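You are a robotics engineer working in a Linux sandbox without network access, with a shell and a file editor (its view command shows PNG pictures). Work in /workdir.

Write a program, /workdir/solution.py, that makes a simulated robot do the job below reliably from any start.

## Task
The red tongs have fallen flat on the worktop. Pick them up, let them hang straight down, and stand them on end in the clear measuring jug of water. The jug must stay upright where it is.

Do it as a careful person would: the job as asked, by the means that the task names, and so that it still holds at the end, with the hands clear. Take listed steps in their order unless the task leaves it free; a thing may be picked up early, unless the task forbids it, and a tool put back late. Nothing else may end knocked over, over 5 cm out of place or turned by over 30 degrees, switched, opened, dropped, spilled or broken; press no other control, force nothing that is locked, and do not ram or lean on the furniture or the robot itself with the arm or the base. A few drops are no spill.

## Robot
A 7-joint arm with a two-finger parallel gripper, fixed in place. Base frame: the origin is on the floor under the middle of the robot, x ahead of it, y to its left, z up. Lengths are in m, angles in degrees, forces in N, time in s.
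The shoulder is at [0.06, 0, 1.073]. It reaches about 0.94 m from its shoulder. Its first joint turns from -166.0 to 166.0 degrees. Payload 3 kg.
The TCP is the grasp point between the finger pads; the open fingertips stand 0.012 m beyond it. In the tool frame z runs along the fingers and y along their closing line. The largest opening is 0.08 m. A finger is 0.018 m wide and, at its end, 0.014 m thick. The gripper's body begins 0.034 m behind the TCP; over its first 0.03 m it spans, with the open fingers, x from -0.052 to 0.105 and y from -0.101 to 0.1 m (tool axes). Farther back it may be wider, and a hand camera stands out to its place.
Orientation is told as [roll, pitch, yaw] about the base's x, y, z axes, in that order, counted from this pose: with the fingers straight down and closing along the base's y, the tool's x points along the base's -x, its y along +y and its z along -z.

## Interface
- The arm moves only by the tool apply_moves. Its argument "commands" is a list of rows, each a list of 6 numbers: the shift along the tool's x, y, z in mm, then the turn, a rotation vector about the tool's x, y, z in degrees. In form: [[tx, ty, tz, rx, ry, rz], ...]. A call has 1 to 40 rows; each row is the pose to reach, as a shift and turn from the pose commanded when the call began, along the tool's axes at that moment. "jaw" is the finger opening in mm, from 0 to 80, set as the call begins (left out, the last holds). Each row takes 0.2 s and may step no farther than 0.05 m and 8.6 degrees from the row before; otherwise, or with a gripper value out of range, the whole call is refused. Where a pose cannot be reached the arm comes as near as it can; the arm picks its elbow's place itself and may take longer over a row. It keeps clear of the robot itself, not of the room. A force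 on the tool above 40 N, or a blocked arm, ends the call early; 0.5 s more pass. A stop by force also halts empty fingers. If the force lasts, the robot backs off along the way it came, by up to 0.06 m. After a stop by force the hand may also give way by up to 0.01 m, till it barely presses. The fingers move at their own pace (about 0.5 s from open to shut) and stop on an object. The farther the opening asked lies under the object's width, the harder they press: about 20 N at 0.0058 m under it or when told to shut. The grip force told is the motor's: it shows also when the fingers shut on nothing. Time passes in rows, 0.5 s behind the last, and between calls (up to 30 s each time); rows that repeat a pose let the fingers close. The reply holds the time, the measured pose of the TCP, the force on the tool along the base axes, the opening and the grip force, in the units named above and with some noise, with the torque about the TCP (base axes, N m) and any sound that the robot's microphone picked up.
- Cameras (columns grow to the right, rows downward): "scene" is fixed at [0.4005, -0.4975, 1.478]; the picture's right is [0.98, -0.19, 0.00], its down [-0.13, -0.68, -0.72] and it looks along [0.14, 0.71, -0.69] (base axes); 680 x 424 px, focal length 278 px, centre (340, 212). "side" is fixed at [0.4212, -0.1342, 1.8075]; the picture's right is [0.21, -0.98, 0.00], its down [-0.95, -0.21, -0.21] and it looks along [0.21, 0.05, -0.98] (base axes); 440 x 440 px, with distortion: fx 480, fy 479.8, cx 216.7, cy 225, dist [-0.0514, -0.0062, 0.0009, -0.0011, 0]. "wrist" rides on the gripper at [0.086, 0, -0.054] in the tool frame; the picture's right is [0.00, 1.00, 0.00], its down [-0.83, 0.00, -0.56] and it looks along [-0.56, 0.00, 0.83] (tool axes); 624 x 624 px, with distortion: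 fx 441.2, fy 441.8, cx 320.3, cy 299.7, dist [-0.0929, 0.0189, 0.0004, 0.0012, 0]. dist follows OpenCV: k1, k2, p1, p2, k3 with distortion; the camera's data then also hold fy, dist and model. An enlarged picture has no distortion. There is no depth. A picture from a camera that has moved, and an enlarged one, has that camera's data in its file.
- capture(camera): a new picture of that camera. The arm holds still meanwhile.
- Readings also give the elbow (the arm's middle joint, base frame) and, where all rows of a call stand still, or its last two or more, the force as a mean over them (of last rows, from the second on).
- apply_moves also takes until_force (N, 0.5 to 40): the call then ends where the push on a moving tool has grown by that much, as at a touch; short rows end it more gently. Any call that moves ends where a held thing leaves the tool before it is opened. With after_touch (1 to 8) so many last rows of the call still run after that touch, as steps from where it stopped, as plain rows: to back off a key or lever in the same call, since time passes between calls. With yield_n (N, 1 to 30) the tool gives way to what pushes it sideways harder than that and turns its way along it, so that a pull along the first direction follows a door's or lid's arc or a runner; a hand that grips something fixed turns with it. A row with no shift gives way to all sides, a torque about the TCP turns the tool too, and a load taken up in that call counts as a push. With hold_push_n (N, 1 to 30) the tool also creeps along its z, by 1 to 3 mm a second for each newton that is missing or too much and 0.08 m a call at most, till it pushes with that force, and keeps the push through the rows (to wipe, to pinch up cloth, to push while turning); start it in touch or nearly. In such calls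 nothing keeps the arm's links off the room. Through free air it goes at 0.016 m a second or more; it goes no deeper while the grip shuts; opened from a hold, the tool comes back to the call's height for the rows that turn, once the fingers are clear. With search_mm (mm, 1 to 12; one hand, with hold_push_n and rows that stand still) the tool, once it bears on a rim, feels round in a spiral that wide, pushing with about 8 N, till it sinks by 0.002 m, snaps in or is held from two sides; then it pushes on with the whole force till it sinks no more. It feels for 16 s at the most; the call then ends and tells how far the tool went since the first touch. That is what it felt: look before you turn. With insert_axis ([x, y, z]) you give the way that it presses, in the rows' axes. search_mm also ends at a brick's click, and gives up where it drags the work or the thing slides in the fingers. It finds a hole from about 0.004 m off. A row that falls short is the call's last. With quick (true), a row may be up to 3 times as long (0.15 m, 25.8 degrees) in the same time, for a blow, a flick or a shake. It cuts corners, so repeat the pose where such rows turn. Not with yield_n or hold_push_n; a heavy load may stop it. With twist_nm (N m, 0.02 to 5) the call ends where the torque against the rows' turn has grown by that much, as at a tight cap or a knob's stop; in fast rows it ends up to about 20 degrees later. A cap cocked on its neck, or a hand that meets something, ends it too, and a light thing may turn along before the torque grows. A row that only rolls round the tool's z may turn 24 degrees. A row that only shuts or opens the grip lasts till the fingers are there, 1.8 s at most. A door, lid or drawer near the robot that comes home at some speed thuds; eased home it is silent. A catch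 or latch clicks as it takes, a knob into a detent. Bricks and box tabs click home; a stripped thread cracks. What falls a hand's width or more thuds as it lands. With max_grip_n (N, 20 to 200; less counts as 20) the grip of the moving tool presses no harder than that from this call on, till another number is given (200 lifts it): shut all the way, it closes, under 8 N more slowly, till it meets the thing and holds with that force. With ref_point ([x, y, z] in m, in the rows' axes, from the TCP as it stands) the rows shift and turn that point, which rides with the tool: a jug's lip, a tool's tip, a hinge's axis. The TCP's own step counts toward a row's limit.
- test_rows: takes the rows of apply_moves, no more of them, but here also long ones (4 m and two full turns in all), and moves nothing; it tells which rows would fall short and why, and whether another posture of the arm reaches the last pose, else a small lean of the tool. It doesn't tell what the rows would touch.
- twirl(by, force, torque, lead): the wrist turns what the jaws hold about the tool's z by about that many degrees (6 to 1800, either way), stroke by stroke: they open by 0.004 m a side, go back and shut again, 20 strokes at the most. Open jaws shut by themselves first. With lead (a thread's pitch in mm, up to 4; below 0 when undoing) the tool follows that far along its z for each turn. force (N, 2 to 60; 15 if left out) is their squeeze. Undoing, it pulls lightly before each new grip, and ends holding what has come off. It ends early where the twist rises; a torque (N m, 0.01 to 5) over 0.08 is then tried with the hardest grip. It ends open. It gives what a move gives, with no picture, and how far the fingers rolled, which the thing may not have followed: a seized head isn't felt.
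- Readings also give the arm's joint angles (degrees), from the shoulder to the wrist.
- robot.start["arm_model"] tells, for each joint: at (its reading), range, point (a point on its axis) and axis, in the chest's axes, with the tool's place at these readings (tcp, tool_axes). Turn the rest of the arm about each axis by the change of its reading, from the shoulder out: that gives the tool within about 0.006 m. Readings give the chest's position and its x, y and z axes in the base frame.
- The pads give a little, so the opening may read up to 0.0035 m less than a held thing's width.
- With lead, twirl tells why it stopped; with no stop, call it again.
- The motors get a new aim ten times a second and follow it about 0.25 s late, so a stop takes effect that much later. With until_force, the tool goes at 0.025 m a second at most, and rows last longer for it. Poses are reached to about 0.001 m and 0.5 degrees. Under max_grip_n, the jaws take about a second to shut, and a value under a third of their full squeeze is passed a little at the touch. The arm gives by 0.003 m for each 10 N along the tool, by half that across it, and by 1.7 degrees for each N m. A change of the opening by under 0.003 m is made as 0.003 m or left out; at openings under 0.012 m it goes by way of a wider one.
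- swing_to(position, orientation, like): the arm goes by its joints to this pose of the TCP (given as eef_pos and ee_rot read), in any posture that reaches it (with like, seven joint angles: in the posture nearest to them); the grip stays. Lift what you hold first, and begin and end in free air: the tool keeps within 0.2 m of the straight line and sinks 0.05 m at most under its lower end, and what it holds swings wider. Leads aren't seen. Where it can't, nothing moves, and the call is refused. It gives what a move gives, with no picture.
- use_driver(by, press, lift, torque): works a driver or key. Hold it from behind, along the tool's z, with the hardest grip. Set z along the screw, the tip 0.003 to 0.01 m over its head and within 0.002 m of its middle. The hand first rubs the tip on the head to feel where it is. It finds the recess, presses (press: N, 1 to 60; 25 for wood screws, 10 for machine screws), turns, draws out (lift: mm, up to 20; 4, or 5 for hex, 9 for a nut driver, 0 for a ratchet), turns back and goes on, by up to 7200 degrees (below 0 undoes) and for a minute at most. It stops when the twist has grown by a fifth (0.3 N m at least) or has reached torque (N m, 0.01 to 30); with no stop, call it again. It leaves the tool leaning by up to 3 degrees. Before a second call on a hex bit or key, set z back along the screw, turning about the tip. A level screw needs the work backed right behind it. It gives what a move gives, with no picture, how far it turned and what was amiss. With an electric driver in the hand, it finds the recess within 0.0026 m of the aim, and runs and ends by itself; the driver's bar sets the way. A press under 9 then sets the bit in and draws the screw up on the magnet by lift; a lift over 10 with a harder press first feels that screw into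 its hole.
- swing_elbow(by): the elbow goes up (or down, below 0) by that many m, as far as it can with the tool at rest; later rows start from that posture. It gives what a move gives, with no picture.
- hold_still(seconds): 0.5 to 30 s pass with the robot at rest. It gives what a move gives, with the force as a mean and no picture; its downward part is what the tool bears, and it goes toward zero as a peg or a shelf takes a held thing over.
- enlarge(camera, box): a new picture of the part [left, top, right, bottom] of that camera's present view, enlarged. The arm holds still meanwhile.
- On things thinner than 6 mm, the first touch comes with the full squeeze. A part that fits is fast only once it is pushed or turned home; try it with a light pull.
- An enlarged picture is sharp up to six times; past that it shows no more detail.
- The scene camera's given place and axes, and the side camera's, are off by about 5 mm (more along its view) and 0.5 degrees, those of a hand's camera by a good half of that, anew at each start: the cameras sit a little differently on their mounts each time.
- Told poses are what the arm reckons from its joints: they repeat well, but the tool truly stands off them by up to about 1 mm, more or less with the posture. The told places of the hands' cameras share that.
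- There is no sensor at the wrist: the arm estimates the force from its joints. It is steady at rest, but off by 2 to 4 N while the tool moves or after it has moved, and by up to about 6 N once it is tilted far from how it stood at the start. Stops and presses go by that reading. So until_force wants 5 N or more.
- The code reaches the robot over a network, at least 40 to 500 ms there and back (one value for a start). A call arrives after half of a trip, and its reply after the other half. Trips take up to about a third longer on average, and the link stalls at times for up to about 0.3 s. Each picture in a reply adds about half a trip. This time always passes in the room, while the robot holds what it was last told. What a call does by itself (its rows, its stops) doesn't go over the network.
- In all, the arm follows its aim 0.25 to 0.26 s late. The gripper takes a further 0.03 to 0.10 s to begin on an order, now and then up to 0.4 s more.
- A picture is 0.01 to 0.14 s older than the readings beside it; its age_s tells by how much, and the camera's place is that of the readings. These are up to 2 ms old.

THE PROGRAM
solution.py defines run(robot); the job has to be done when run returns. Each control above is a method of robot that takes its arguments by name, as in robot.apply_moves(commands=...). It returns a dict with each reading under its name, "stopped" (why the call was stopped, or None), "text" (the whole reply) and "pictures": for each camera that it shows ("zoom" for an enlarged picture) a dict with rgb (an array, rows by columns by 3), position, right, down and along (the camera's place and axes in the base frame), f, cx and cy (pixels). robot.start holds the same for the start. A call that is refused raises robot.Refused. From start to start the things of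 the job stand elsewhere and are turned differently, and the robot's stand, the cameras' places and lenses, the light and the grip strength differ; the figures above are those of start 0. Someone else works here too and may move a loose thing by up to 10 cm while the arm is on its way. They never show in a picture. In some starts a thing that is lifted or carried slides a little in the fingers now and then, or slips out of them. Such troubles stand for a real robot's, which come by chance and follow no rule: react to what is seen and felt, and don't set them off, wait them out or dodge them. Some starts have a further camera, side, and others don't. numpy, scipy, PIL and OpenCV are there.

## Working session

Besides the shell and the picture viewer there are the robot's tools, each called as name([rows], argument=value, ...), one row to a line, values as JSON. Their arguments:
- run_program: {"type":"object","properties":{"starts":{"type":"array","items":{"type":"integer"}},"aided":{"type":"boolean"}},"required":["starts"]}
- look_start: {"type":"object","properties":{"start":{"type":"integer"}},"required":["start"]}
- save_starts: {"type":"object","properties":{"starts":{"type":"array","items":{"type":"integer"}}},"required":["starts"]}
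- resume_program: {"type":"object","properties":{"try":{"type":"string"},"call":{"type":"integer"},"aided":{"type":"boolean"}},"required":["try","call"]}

Start 0 reads:
clock: 0.0
eef_pos: [0.4142, 0.0638, 1.156]
ee_rot: [0.0, 0.0, 0.0]
contact_force: [0.0, 0.0, 0.0]
wrist_torque: [0.0, 0.0, 0.0]
opening: 0.08
grip_force: 0.1
joint angles: [7.2, -36.3, 2.4, 140.4, 1.5, 76.0, 8.8]
elbow: [-0.0601, -0.0121, 1.3759]
chest position: [-0.0001, -0.0001, 1.0729]
chest axes: [[1.0, 0.0, 0.0], [0.0, 1.0, 0.0], [0.0, 0.0, 1.0]]
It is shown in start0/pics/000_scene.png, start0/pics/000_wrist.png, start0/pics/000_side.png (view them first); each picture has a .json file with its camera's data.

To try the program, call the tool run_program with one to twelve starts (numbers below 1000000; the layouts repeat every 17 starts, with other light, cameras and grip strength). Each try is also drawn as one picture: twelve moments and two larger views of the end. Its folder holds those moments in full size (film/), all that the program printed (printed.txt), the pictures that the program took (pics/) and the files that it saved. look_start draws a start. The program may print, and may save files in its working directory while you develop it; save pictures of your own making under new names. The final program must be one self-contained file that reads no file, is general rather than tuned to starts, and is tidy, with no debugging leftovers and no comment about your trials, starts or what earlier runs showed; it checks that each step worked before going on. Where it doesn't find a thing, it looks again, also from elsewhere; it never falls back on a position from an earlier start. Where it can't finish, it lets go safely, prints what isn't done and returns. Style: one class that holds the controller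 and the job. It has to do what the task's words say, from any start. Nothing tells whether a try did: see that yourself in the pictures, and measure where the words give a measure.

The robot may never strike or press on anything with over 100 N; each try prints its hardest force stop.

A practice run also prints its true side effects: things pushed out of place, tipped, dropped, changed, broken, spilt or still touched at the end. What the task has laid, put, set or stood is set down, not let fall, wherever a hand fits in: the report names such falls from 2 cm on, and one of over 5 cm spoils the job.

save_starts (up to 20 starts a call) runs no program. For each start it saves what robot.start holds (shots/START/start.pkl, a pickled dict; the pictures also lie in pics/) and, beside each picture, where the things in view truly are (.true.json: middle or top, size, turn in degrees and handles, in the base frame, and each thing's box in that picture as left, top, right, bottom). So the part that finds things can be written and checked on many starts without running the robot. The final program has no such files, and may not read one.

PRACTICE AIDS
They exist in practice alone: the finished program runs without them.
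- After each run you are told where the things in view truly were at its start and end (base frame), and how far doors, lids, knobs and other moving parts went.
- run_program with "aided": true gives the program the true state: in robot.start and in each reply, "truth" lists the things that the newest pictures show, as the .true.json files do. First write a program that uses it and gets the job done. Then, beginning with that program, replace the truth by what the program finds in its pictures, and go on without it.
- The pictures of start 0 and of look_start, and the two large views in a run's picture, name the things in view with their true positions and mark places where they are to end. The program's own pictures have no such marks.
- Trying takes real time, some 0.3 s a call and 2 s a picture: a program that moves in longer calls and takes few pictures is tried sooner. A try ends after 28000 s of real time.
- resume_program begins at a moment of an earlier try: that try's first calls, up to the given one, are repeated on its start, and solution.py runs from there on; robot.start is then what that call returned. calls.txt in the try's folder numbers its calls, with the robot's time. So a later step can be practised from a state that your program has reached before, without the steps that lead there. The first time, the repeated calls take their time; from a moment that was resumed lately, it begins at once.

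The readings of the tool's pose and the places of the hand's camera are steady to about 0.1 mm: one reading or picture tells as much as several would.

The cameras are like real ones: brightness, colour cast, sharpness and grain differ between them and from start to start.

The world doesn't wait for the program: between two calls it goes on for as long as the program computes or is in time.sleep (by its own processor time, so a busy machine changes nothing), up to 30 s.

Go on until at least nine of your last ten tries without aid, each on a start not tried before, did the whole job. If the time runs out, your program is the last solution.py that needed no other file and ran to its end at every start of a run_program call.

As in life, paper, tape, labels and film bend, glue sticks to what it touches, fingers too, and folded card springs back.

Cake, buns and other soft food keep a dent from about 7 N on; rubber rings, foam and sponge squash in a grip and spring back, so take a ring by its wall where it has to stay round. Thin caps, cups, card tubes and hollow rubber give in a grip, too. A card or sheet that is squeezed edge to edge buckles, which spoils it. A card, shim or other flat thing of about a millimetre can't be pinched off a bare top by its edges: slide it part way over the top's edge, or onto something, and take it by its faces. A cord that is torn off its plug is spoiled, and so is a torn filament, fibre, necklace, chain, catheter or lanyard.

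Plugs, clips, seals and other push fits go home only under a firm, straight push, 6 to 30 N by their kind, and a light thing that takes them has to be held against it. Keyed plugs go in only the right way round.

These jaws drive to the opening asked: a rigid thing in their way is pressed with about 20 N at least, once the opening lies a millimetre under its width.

```bash
cd /workdir; ls -laR . | head -50; cat start0/pics/*.json; python3 -V; nproc; pip list 2>/dev/null
```

```text
.:
total 16
drwxr-xr-x  4 agent agent 4096 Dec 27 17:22 .
drwxr-xr-x 22 root  root  4096 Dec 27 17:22 ..
drwxr-xr-x  2 agent agent 4096 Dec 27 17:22 pics
drwxr-xr-x  3 agent agent 4096 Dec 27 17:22 start0

./pics:
total 8
drwxr-xr-x 2 agent agent 4096 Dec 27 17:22 .
drwxr-xr-x 4 agent agent 4096 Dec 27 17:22 ..

./start0:
total 12
drwxr-xr-x 3 agent agent 4096 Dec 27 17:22 .
drwxr-xr-x 4 agent agent 4096 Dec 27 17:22 ..
drwxr-xr-x 2 agent agent 4096 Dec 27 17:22 pics

./start0/pics:
total 1452
drwxr-xr-x 2 agent agent   4096 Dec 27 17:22 .
drwxr-xr-x 3 agent agent   4096 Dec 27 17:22 ..
-rw-r--r-- 1 agent agent    197 Jan  1  1970 000_scene.json
-rw-r--r-- 1 agent agent 515211 Jan  1  1970 000_scene.png
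-rw-r--r-- 1 agent agent    279 Jan  1  1970 000_side.json
-rw-r--r-- 1 agent agent 374955 Jan  1  1970 000_side.png
-rw-r--r-- 1 agent agent    273 Jan  1  1970 000_wrist.json
-rw-r--r-- 1 agent agent 571370 Jan  1  1970 000_wrist.png
{"position": [0.4005, -0.4975, 1.478], "right": [0.9819, -0.1892, 0.0], "down": [-0.1312, -0.681, -0.7204], "along": [0.1363, 0.7074, -0.6935], "f": 277.5, "cx": 340.0, "cy": 212.0, "age_s": 0.115}{"position": [0.4212, -0.1342, 1.8075], "right": [0.2137, -0.9769, 0.0], "down": [-0.9541, -0.2087, -0.2146], "along": [0.2096, 0.0459, -0.9767], "f": 480.0, "cx": 216.7, "cy": 225.0, "fy": 479.8, "dist": [-0.0514, -0.0062, 0.0009, -0.0011, 0], "model": "radial", "age_s": 0.118}{"position": [0.3281, 0.0636, 1.2093], "right": [0.0011, 1.0, 0.0013], "down": [0.8276, -0.0016, 0.5614], "along": [0.5614, 0.0004, -0.8276], "f": 441.2, "cx": 320.3, "cy": 299.7, "fy": 441.8, "dist": [-0.0929, 0.0189, 0.0004, 0.0012, 0], "model": "radial", "age_s": 0.113}Python 3.13.15
2
```

View /workdir/start0/pics/000_scene.png

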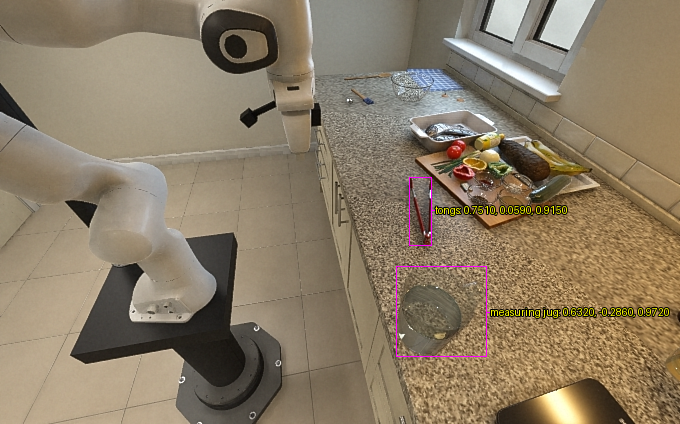

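View /workdir/start0/pics/000_wrist.png

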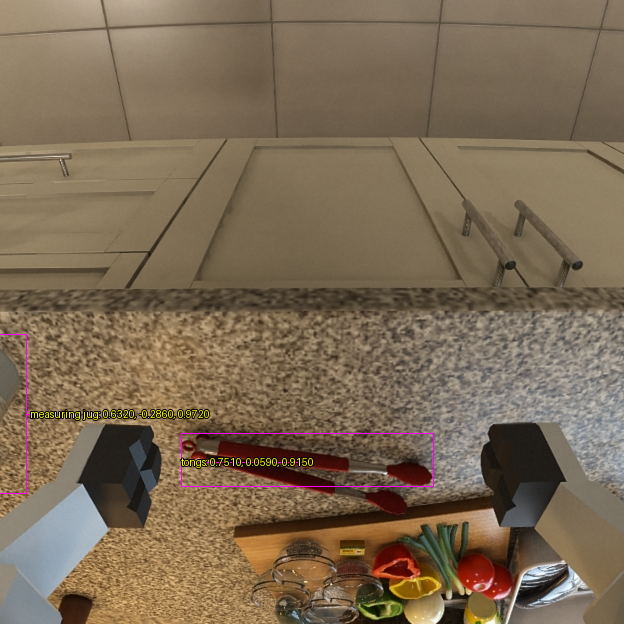

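View /workdir/start0/pics/000_side.png

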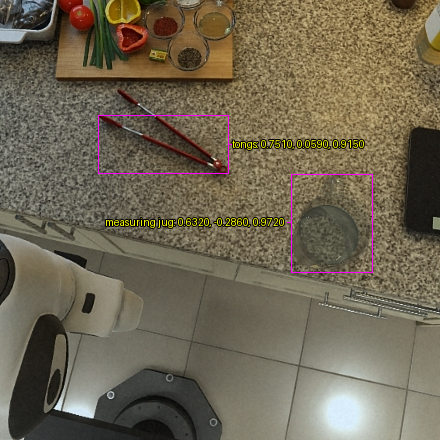

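save_starts(starts=[0,1,2,3,4,5,6,7,8,9,10,11,12,13,14,15,16])

```text
shots/0: start.pkl, pics/000_scene.true.json, pics/000_wrist.true.json, pics/000_side.true.json
shots/1: start.pkl, pics/000_scene.true.json, pics/000_wrist.true.json, pics/000_side.true.json
shots/2: start.pkl, pics/000_scene.true.json, pics/000_wrist.true.json, pics/000_side.true.json
shots/3: start.pkl, pics/000_scene.true.json, pics/000_wrist.true.json, pics/000_side.true.json
shots/4: start.pkl, pics/000_scene.true.json, pics/000_wrist.true.json, pics/000_side.true.json
shots/5: start.pkl, pics/000_scene.true.json, pics/000_wrist.true.json, pics/000_side.true.json
shots/6: start.pkl, pics/000_scene.true.json, pics/000_wrist.true.json, pics/000_side.true.json
shots/7: start.pkl, pics/000_scene.true.json, pics/000_wrist.true.json, pics/000_side.true.json
shots/8: start.pkl, pics/000_scene.true.json, pics/000_wrist.true.json, pics/000_side.true.json
shots/9: start.pkl, pics/000_scene.true.json, pics/000_wrist.true.json, pics/000_side.true.json
shots/10: start.pkl, pics/000_scene.true.json, pics/000_wrist.true.json, pics/000_side.true.json
shots/11: start.pkl, pics/000_scene.true.json, pics/000_wrist.true.json, pics/000_side.true.json
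shots/12: start.pkl, pics/000_scene.true.json, pics/000_wrist.true.json, pics/000_side.true.json
shots/13: start.pkl, pics/000_scene.true.json, pics/000_wrist.true.json, pics/000_side.true.json
shots/14: start.pkl, pics/000_scene.true.json, pics/000_wrist.true.json, pics/000_side.true.json
shots/15: start.pkl, pics/000_scene.true.json, pics/000_wrist.true.json, pics/000_side.true.json
shots/16: start.pkl, pics/000_scene.true.json, pics/000_wrist.true.json, pics/000_side.true.json
```

```bash
cd /workdir; ls -R shots | head -40; python3 -c "
import numpy, scipy, cv2, PIL; print(numpy.__version__, scipy.__version__, cv2.__version__, PIL.__version__)"; python3 -c "import matplotlib" ; python3 -c "import torch"; python3 -c "import sklearn"; free -g; which gcc g++
```

```text
shots:
0
1
10
11
12
13
14
15
16
2
3
4
5
6
7
8
9

shots/0:
pics
start.pkl

shots/0/pics:
000_scene.json
000_scene.png
000_scene.true.json
000_side.json
000_side.png
000_side.true.json
000_wrist.json
000_wrist.png
000_wrist.true.json

shots/1:
pics
start.pkl

shots/1/pics:
000_scene.json
2.3.5 1.16.1 4.12.0 12.3.0
               total        used        free      shared  buff/cache   available
Mem:               3           0           3           0           0           3
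Swap:              0           0           0Traceback (most recent call last):
  File "<string>", line 1, in <module>
    import matplotlib
ModuleNotFoundError: No module named 'matplotlib'
Traceback (most recent call last):
  File "<string>", line 1, in <module>
    import torch
ModuleNotFoundError: No module named 'torch'
Traceback (most recent call last):
  File "<string>", line 1, in <module>
    import sklearn
ModuleNotFoundError: No module named 'sklearn'
which: no gcc in (/usr/local/sbin:/usr/local/bin:/usr/sbin:/usr/bin:/sbin:/bin)
which: no g++ in (/usr/local/sbin:/usr/local/bin:/usr/sbin:/usr/bin:/sbin:/bin)
```

```bash
cd /workdir; cat shots/0/pics/*.true.json; echo; python3 -c "
import pickle, numpy as np, json
d=pickle.load(open('shots/0/start.pkl','rb'))
def show(d,ind=0):
    for k,v in d.items():
        if isinstance(v,dict):
            print(' '*ind,k); show(v,ind+2)
        elif isinstance(v,np.ndarray): print(' '*ind,k,v.shape,v.dtype, v if v.size<10 else '')
        else: print(' '*ind,k,v)
show(d)
for s in range(17):
    d=pickle.load(open(f'shots/{s}/start.pkl','rb'))
    t=json.load(open(f'shots/{s}/pics/000_scene.true.json'))
    print(s,d['eef_pos'],d['ee_rot'],d.get('chest position'),list(d['pictures']),d['pictures']['scene']['position'])
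    print('   ',t)
"
```

```text
{"time_s": 0.0, "things": [{"name": "tongs", "centre": [0.751, 0.059, 0.915], "size": [0.269, 0.045, 0.03], "yaw": 71.0, "tilt": 0, "foot_top_z": [0.9, 0.93], "handles": [[0.754, 0.024, 0.915]], "box": [409, 177, 431, 245]}, {"name": "measuring jug", "centre": [0.632, -0.286, 0.972], "size": [0.173, 0.12, 0.145], "yaw": 5.0, "tilt": 0, "foot_top_z": [0.9, 1.045], "handles": [[0.712, -0.279, 0.98]], "box": [396, 266, 486, 356]}]}{"time_s": 0.0, "things": [{"name": "tongs", "centre": [0.751, 0.059, 0.915], "size": [0.269, 0.045, 0.03], "yaw": 71.0, "tilt": 0, "foot_top_z": [0.9, 0.93], "handles": [[0.754, 0.024, 0.915]], "box": [98, 115, 228, 173]}, {"name": "measuring jug", "centre": [0.632, -0.286, 0.972], "size": [0.173, 0.12, 0.145], "yaw": 5.0, "tilt": 0, "foot_top_z": [0.9, 1.045], "handles": [[0.712, -0.279, 0.98]], "box": [291, 174, 372, 272]}]}{"time_s": 0.0, "things": [{"name": "tongs", "centre": [0.751, 0.059, 0.915], "size": [0.269, 0.045, 0.03], "yaw": 71.0, "tilt": 0, "foot_top_z": [0.9, 0.93], "handles": [[0.754, 0.024, 0.915]], "box": [181, 433, 433, 486]}, {"name": "measuring jug", "centre": [0.632, -0.286, 0.972], "size": [0.173, 0.12, 0.145], "yaw": 5.0, "tilt": 0, "foot_top_z": [0.9, 1.045], "handles": [[0.712, -0.279, 0.98]], "box": [-19, 334, 26, 493]}]}
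 stopped None
 text clock: 0.0
eef_pos: [0.4142, 0.0638, 1.156]
ee_rot: [0.0, 0.0, 0.0]
contact_force: [0.0, 0.0, 0.0]
wrist_torque: [0.0, 0.0, 0.0]
opening: 0.08
grip_force: 0.1
joint angles: [7.2, -36.3, 2.4, 140.4, 1.5, 76.0, 8.8]
elbow: [-0.0601, -0.0121, 1.3759]
chest position: [-0.0001, -0.0001, 1.0729]
chest axes: [[1.0, 0.0, 0.0], [0.0, 1.0, 0.0], [0.0, 0.0, 1.0]]
 clock 0.0
 eef_pos [0.4142, 0.0638, 1.156]
 ee_rot [0.0, 0.0, 0.0]
 contact_force [0.0, 0.0, 0.0]
 wrist_torque [0.0, 0.0, 0.0]
 opening 0.08
 grip_force 0.1
 joint angles [7.2, -36.3, 2.4, 140.4, 1.5, 76.0, 8.8]
 elbow [-0.0601, -0.0121, 1.3759]
 chest position [-0.0001, -0.0001, 1.0729]
 chest axes [[1.0, 0.0, 0.0], [0.0, 1.0, 0.0], [0.0, 0.0, 1.0]]
 pictures
   scene
     position (3,) float64 [ 0.4005 -0.4975  1.478 ]
     right (3,) float64 [ 0.9819 -0.1892  0.    ]
     down (3,) float64 [-0.1312 -0.681  -0.7204]
     along (3,) float64 [ 0.1363  0.7074 -0.6935]
     f 277.5
     cx 340.0
     cy 212.0
     age_s 0.115
     rgb (424, 680, 3) uint8 
   wrist
     position (3,) float64 [0.3281 0.0636 1.2093]
     right (3,) float64 [0.0011 1.     0.0013]
     down (3,) float64 [ 0.8276 -0.0016  0.5614]
     along (3,) float64 [ 5.614e-01  4.000e-04 -8.276e-01]
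     f 441.2
     cx 320.3
     cy 299.7
     fy 441.8
     dist (5,) float64 [-0.0929  0.0189  0.0004  0.0012  0.    ]
     model radial
     age_s 0.113
     rgb (624, 624, 3) uint8 
   side
     position (3,) float64 [ 0.4212 -0.1342  1.8075]
     right (3,) float64 [ 0.2137 -0.9769  0.    ]
     down (3,) float64 [-0.9541 -0.2087 -0.2146]
     along (3,) float64 [ 0.2096  0.0459 -0.9767]
     f 480.0
     cx 216.7
     cy 225.0
     fy 479.8
     dist (5,) float64 [-0.0514 -0.0062  0.0009 -0.0011  0.    ]
     model radial
     age_s 0.118
     rgb (440, 440, 3) uint8 
 arm_model
   at [7.25, -36.32, 2.38, 140.38, 1.46, 75.96, 8.85]
   range [[-164.0, 164.0], [-99.0, 99.0], [-164.0, 164.0], [6.0, 174.0], [-164.0, 164.0], [-33.0, 179.0], [-209.0, 119.0]]
   point [[0.06, 0.0, 0.0], [0.06, 0.0, 0.0], [-0.1257, -0.0236, 0.2546], [-0.0602, -0.0118, 0.3034], [0.3274, 0.0504, 0.29], [0.3274, 0.0504, 0.29], [0.4143, 0.0639, 0.183]]
   axis [[0.0, 0.0, 1.0], [-0.1262, 0.992, 0.0], [-0.5875, -0.0747, 0.8058], [-0.1593, 0.9869, -0.0246], [0.9585, 0.1487, -0.2433], [-0.1532, 0.9882, 0.0001], [-0.0007, 0.0, -1.0]]
   slides [False, False, False, False, False, False, False]
   tcp [0.4142, 0.0639, 0.083]
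   tool_axes [[-1.0, 0.0006, 0.0007], [0.0006, 1.0, 0.0], [-0.0007, 0.0, -1.0]]
0 [0.4142, 0.0638, 1.156] [0.0, 0.0, 0.0] [-0.0001, -0.0001, 1.0729] ['scene', 'wrist', 'side'] [ 0.4005 -0.4975  1.478 ]
    {'time_s': 0.0, 'things': [{'name': 'tongs', 'centre': [0.751, 0.059, 0.915], 'size': [0.269, 0.045, 0.03], 'yaw': 71.0, 'tilt': 0, 'foot_top_z': [0.9, 0.93], 'handles': [[0.754, 0.024, 0.915]], 'box': [409, 177, 431, 245]}, {'name': 'measuring jug', 'centre': [0.632, -0.286, 0.972], 'size': [0.173, 0.12, 0.145], 'yaw': 5.0, 'tilt': 0, 'foot_top_z': [0.9, 1.045], 'handles': [[0.712, -0.279, 0.98]], 'box': [396, 266, 486, 356]}]}
1 [0.4232, 0.3083, 1.1161] [0.0, 0.0, 0.0] [0.0001, -0.0001, 1.073] ['scene', 'wrist', 'side'] [0.2216 0.5001 1.4773]
    {'time_s': 0.0, 'things': [{'name': 'tongs', 'centre': [0.158, 0.72, 0.915], 'size': [0.269, 0.045, 0.03], 'yaw': -45.0, 'tilt': 0, 'foot_top_z': [0.9, 0.93], 'handles': [[0.125, 0.732, 0.915]], 'box': [174, 293, 282, 411]}, {'name': 'measuring jug', 'centre': [0.624, 0.483, 0.972], 'size': [0.173, 0.12, 0.145], 'yaw': 26.0, 'tilt': 0, 'foot_top_z': [0.9, 1.045], 'handles': [[0.697, 0.517, 0.98]], 'box': [334, 121, 383, 191]}, {'name': 'kitchen scale', 'centre': [0.679, 0.226, 0.909], 'size': [0.17, 0.22, 0.018], 'yaw': -41.0, 'tilt': 0, 'foot_top_z': [0.9, 0.918], 'box': [395, 127, 458, 167]}]}
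2 [0.4939, 0.0669, 1.2148] [0.0, -0.1, 0.0] [-0.0001, -0.0001, 1.0731] ['scene', 'wrist', 'side'] [ 0.4021 -0.4981  1.6384]
    {'time_s': 0.0, 'things': [{'name': 'tongs', 'centre': [0.642, 0.253, 0.915], 'size': [0.269, 0.045, 0.03], 'yaw': -45.0, 'tilt': 0, 'foot_top_z': [0.9, 0.93], 'handles': [[0.609, 0.265, 0.915]], 'box': [149, 272, 251, 292]}, {'name': 'measuring jug', 'centre': [0.685, -0.151, 0.972], 'size': [0.173, 0.12, 0.145], 'yaw': 154.0, 'tilt': 0, 'foot_top_z': [0.9, 1.045], 'handles': [[0.613, -0.115, 0.98]], 'box': [267, 299, 345, 381]}]}
3 [0.3555, 0.3306, 1.1198] [0.0, 0.0, 0.0] [0.0001, -0.0002, 1.0729] ['scene', 'wrist', 'side'] [ 0.4015 -0.4975  1.6384]
    {'time_s': 0.0, 'things': [{'name': 'tongs', 'centre': [0.757, 0.138, 0.915], 'size': [0.269, 0.045, 0.03], 'yaw': 91.0, 'tilt': 0, 'foot_top_z': [0.9, 0.93], 'handles': [[0.772, 0.106, 0.915]], 'box': [306, 242, 362, 292]}]}
4 [0.5319, 0.1471, 1.2168] [0.0, 0.0, 0.0] [-0.0001, 0.0001, 1.073] ['scene', 'wrist', 'side'] [0.2217 0.4979 1.4782]
    {'time_s': 0.0, 'things': [{'name': 'tongs', 'centre': [0.686, 0.157, 0.915], 'size': [0.269, 0.045, 0.03], 'yaw': -146.0, 'tilt': 0, 'foot_top_z': [0.9, 0.93], 'handles': [[0.705, 0.186, 0.915]], 'box': [233, 228, 331, 240]}]}
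5 [0.4912, 0.1887, 1.1496] [-0.1, -0.1, 0.2] [-0.0, 0.0, 1.073] ['scene', 'wrist', 'side'] [0.0511 0.6491 1.6372]
    {'time_s': 0.0, 'things': [{'name': 'tongs', 'centre': [0.023, 0.67, 0.915], 'size': [0.269, 0.045, 0.03], 'yaw': -33.0, 'tilt': 0, 'foot_top_z': [0.9, 0.93], 'handles': [[-0.012, 0.675, 0.915]], 'box': [326, 279, 355, 400]}, {'name': 'kitchen scale tare button', 'centre': [0.593, 0.196, 0.919], 'handles': [[0.593, 0.196, 0.921]], 'moves': 'slides', 'axis': [0.0, 0.0, -1.0], 'now': -0.0, 'shut_open': [0.0, 0.002]}, {'name': 'kitchen scale', 'centre': [0.608, 0.297, 0.909], 'size': [0.17, 0.22, 0.018], 'yaw': -41.0, 'tilt': 0, 'foot_top_z': [0.9, 0.918], 'box': [283, 101, 346, 140]}, {'name': 'dial', 'centre': [0.764, 0.085, 0.948], 'moves': 'turns', 'axis': [0.0, 0.0, -1.0], 'pivot': [0.764, 0.085, 0.939], 'now': 0.0, 'shut_open': [0.0, 355.0], 'box': [325, 54, 339, 70]}, {'name': 'kitchen timer', 'centre': [0.764, 0.085, 0.917], 'size': [0.062, 0.062, 0.034], 'yaw': -45.0, 'tilt': 0, 'foot_top_z': [0.9, 0.934], 'box': [326, 67, 342, 78]}, {'name': 'measuring jug', 'centre': [0.493, 0.547, 0.972], 'size': [0.173, 0.12, 0.145], 'yaw': 175.0, 'tilt': 0, 'foot_top_z': [0.9, 1.045], 'handles': [[0.413, 0.554, 0.98]], 'box': [240, 136, 290, 198]}, {'name': 'top pan unit pan drawer', 'centre': [0.601, 0.313, 0.77], 'handles': [[0.429, 0.14, 0.788]], 'moves': 'slides', 'axis': [-0.71, -0.71, 0.0], 'now': 0.0, 'shut_open': [0.0, 0.475]}]}
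6 [0.4033, -0.0998, 1.1795] [0.0, 0.0, 0.0] [0.0001, -0.0001, 1.0732] ['scene', 'wrist', 'side'] [ 0.4006 -0.4982  1.6374]
    {'time_s': 0.0, 'things': [{'name': 'tongs', 'centre': [0.726, 0.074, 0.915], 'size': [0.269, 0.045, 0.03], 'yaw': -156.0, 'tilt': 0, 'foot_top_z': [0.9, 0.93], 'handles': [[0.75, 0.1, 0.915]], 'box': [355, 119, 416, 181]}, {'name': 'measuring jug', 'centre': [0.731, -0.24, 0.972], 'size': [0.173, 0.12, 0.145], 'yaw': -162.0, 'tilt': 0, 'foot_top_z': [0.9, 1.045], 'handles': [[0.655, -0.264, 0.98]], 'box': [413, 188, 491, 263]}]}
7 [0.3603, -0.1509, 1.2143] [0.1, 0.1, 0.1] [0.0001, 0.0002, 1.0729] ['scene', 'wrist', 'side'] [ 0.3998 -0.499   1.6371]
    {'time_s': 0.0, 'things': [{'name': 'tongs', 'centre': [0.725, 0.27, 0.915], 'size': [0.269, 0.045, 0.03], 'yaw': -89.0, 'tilt': 0, 'foot_top_z': [0.9, 0.93], 'handles': [[0.71, 0.302, 0.915]], 'box': [524, 19, 536, 105]}]}
8 [0.3832, 0.0795, 1.1504] [0.0, 0.1, 0.0] [0.0001, -0.0001, 1.073] ['scene', 'wrist', 'side'] [ 0.2227 -0.6477  1.4803]
    {'time_s': 0.0, 'things': [{'name': 'tongs', 'centre': [0.717, 0.23, 0.915], 'size': [0.269, 0.045, 0.03], 'yaw': -177.0, 'tilt': 0, 'foot_top_z': [0.9, 0.93], 'handles': [[0.748, 0.246, 0.915]], 'box': [216, 328, 278, 370]}]}
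9 [0.4397, -0.0445, 1.1279] [0.0, -0.1, -0.2] [0.0001, 0.0001, 1.0731] ['scene', 'wrist', 'side'] [ 0.4001 -0.4986  1.6373]
    {'time_s': 0.0, 'things': [{'name': 'tongs', 'centre': [0.796, 0.29, 0.915], 'size': [0.269, 0.045, 0.03], 'yaw': -75.0, 'tilt': 0, 'foot_top_z': [0.9, 0.93], 'handles': [[0.774, 0.317, 0.915]], 'box': [410, 51, 459, 107]}, {'name': 'measuring jug', 'centre': [0.776, -0.133, 0.972], 'size': [0.173, 0.12, 0.145], 'yaw': -80.0, 'tilt': 0, 'foot_top_z': [0.9, 1.045], 'handles': [[0.79, -0.212, 0.98]], 'box': [439, 134, 503, 209]}]}
10 [0.3988, 0.3057, 1.1708] [0.0, 0.1, 0.0] [0.0, 0.0001, 1.0732] ['scene', 'wrist', 'side'] [0.2204 0.5006 1.637 ]
    {'time_s': 0.0, 'things': [{'name': 'tongs', 'centre': [0.269, 0.476, 0.915], 'size': [0.269, 0.045, 0.03], 'yaw': -80.0, 'tilt': 0, 'foot_top_z': [0.9, 0.93], 'handles': [[0.248, 0.505, 0.915]], 'box': [314, 236, 405, 312]}, {'name': 'measuring jug', 'centre': [0.593, 0.45, 0.972], 'size': [0.173, 0.12, 0.145], 'yaw': -127.0, 'tilt': 0, 'foot_top_z': [0.9, 1.045], 'handles': [[0.544, 0.387, 0.98]], 'box': [447, 163, 522, 245]}, {'name': 'kitchen scale', 'centre': [0.679, 0.156, 0.909], 'size': [0.17, 0.22, 0.018], 'yaw': -41.0, 'tilt': 0, 'foot_top_z': [0.9, 0.918], 'box': [536, 245, 609, 302]}, {'name': 'pepper bowl', 'centre': [0.385, 0.657, 0.937], 'size': [0.087, 0.087, 0.038], 'yaw': -45.0, 'tilt': 0, 'foot_top_z': [0.918, 0.956], 'box': [341, 172, 376, 205]}, {'name': 'kitchen scale tare button', 'centre': [0.664, 0.055, 0.919], 'handles': [[0.664, 0.055, 0.921]], 'moves': 'slides', 'axis': [0.0, 0.0, -1.0], 'now': -0.0, 'shut_open': [0.0, 0.002]}]}
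11 [0.4305, -0.0878, 1.192] [0.0, 0.2, 0.1] [0.0003, 0.0, 1.073] ['scene', 'wrist', 'side'] [ 0.3999 -0.648   1.6376]
    {'time_s': 0.0, 'things': [{'name': 'tongs', 'centre': [0.665, 0.122, 0.915], 'size': [0.269, 0.045, 0.03], 'yaw': 135.0, 'tilt': 0, 'foot_top_z': [0.9, 0.93], 'handles': [[0.698, 0.11, 0.915]], 'box': [402, 135, 476, 177]}, {'name': 'measuring jug', 'centre': [0.62, -0.183, 0.972], 'size': [0.173, 0.12, 0.145], 'yaw': 42.0, 'tilt': 0, 'foot_top_z': [0.9, 1.045], 'handles': [[0.679, -0.129, 0.98]], 'box': [409, 186, 467, 251]}]}
12 [0.5083, -0.0341, 1.1702] [-0.1, 0.0, 0.3] [0.0001, -0.0001, 1.073] ['scene', 'wrist', 'side'] [ 0.0527 -0.6498  1.4782]
    {'time_s': 0.0, 'things': [{'name': 'tongs', 'centre': [0.663, 0.109, 0.915], 'size': [0.269, 0.045, 0.03], 'yaw': 117.0, 'tilt': 0, 'foot_top_z': [0.9, 0.93], 'handles': [[0.691, 0.087, 0.915]], 'box': [59, 194, 167, 228]}, {'name': 'measuring jug', 'centre': [0.802, -0.211, 0.972], 'size': [0.173, 0.12, 0.145], 'yaw': -141.0, 'tilt': 0, 'foot_top_z': [0.9, 1.045], 'handles': [[0.739, -0.262, 0.98]], 'box': [198, 145, 245, 200]}]}
13 [0.5073, -0.0402, 1.1997] [0.0, 0.0, 0.0] [-0.0001, 0.0, 1.0729] ['scene', 'wrist', 'side'] [ 0.2211 -0.6472  1.6386]
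    {'time_s': 0.0, 'things': [{'name': 'tongs', 'centre': [0.635, 0.29, 0.913], 'size': [0.269, 0.045, 0.03], 'yaw': -46.0, 'tilt': 2, 'foot_top_z': [0.893, 0.932], 'handles': [[0.602, 0.303, 0.912]], 'box': [313, 225, 384, 241]}, {'name': 'measuring jug', 'centre': [0.652, -0.216, 0.972], 'size': [0.173, 0.12, 0.145], 'yaw': 103.0, 'tilt': 0, 'foot_top_z': [0.9, 1.045], 'handles': [[0.633, -0.138, 0.98]], 'box': [406, 283, 469, 359]}]}
14 [0.5064, 0.1332, 1.2208] [0.1, -0.1, 0.1] [0.0, -0.0001, 1.073] ['scene', 'wrist', 'side'] [0.2212 0.6484 1.6376]
    {'time_s': 0.0, 'things': [{'name': 'tongs', 'centre': [0.789, 0.249, 0.915], 'size': [0.269, 0.045, 0.03], 'yaw': -62.0, 'tilt': 0, 'foot_top_z': [0.9, 0.93], 'handles': [[0.761, 0.271, 0.915]], 'box': [263, 130, 283, 203]}]}
15 [0.516, 0.0507, 1.1826] [0.0, 0.0, 0.0] [0.0001, -0.0001, 1.073] ['scene', 'wrist', 'side'] [ 0.4014 -0.6485  1.6376]
    {'time_s': 0.0, 'things': [{'name': 'tongs', 'centre': [0.704, 0.28, 0.915], 'size': [0.269, 0.045, 0.03], 'yaw': -86.0, 'tilt': 0, 'foot_top_z': [0.9, 0.93], 'handles': [[0.687, 0.311, 0.915]], 'box': [217, 120, 266, 151]}, {'name': 'measuring jug', 'centre': [0.653, -0.275, 0.972], 'size': [0.173, 0.12, 0.145], 'yaw': -15.0, 'tilt': 0, 'foot_top_z': [0.9, 1.045], 'handles': [[0.731, -0.296, 0.98]], 'box': [287, 191, 347, 250]}, {'name': 'pepper bowl', 'centre': [0.887, 0.042, 0.937], 'size': [0.087, 0.087, 0.038], 'yaw': -90.0, 'tilt': 0, 'foot_top_z': [0.918, 0.956], 'box': [302, 130, 325, 149]}, {'name': 'stock cube', 'centre': [0.879, 0.106, 0.923], 'size': [0.033, 0.024, 0.011], 'yaw': -90.0, 'tilt': 0, 'foot_top_z': [0.918, 0.929]}]}
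16 [0.4013, 0.0862, 1.1879] [0.0, -0.1, 0.0] [0.0, 0.0001, 1.0731] ['scene', 'wrist', 'side'] [0.4013 0.4992 1.6373]
    {'time_s': 0.0, 'things': [{'name': 'tongs', 'centre': [0.621, 0.422, 0.915], 'size': [0.269, 0.045, 0.03], 'yaw': -87.0, 'tilt': 0, 'foot_top_z': [0.9, 0.93], 'handles': [[0.605, 0.453, 0.915]], 'box': [265, 218, 354, 298]}, {'name': 'measuring jug', 'centre': [0.686, 0.149, 0.972], 'size': [0.173, 0.12, 0.145], 'yaw': 75.0, 'tilt': 0, 'foot_top_z': [0.9, 1.045], 'handles': [[0.707, 0.227, 0.98]], 'box': [359, 131, 431, 199]}]}
```

```bash
cd /workdir; mkdir -p v; cat > mont.py <<'E'
import pickle, numpy as np, cv2, sys
def load(s): return pickle.load(open(f'shots/{s}/start.pkl','rb'))
for cam,per,cols in (('scene',6,2),('side',12,4),('wrist',6,3)):
    ims=[]
    for s in range(17):
        d=load(s)
        if cam not in d['pictures']: continue
        im=d['pictures'][cam]['rgb'][:,:,::-1].copy()
        cv2.putText(im,str(s),(5,25),0,0.9,(0,255,255),2)
        ims.append(im)
    print(cam,[i.shape for i in ims])
    H=max(i.shape[0] for i in ims);W=max(i.shape[1] for i in ims)
    for k in range(0,len(ims),per):
        g=ims[k:k+per]
        rows=(len(g)+cols-1)//cols
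        M=np.zeros((rows*H,cols*W,3),np.uint8)
        for j,i in enumerate(g): M[j//cols*H:j//cols*H+i.shape[0],j%cols*W:j%cols*W+i.shape[1]]=i
        cv2.imwrite(f'v/{cam}_{k//per}.png',M)
E
python3 mont.py; ls v
```

```text
scene [(424, 680, 3), (424, 680, 3), (424, 680, 3), (424, 680, 3), (424, 680, 3), (424, 680, 3), (424, 680, 3), (424, 680, 3), (424, 680, 3), (424, 680, 3), (424, 680, 3), (424, 680, 3), (424, 680, 3), (424, 680, 3), (424, 680, 3), (424, 680, 3), (424, 680, 3)]
side [(440, 440, 3), (440, 440, 3), (440, 440, 3), (440, 440, 3), (440, 440, 3), (440, 440, 3), (440, 440, 3), (440, 440, 3), (440, 440, 3), (440, 440, 3), (440, 440, 3), (440, 440, 3), (440, 440, 3), (440, 440, 3), (440, 440, 3), (440, 440, 3), (440, 440, 3)]
wrist [(624, 624, 3), (624, 624, 3), (624, 624, 3), (624, 624, 3), (624, 624, 3), (624, 624, 3), (624, 624, 3), (624, 624, 3), (624, 624, 3), (624, 624, 3), (624, 624, 3), (624, 624, 3), (624, 624, 3), (624, 624, 3), (624, 624, 3), (624, 624, 3), (624, 624, 3)]
scene_0.png
scene_1.png
scene_2.png
side_0.png
side_1.png
wrist_0.png
wrist_1.png
wrist_2.png
```

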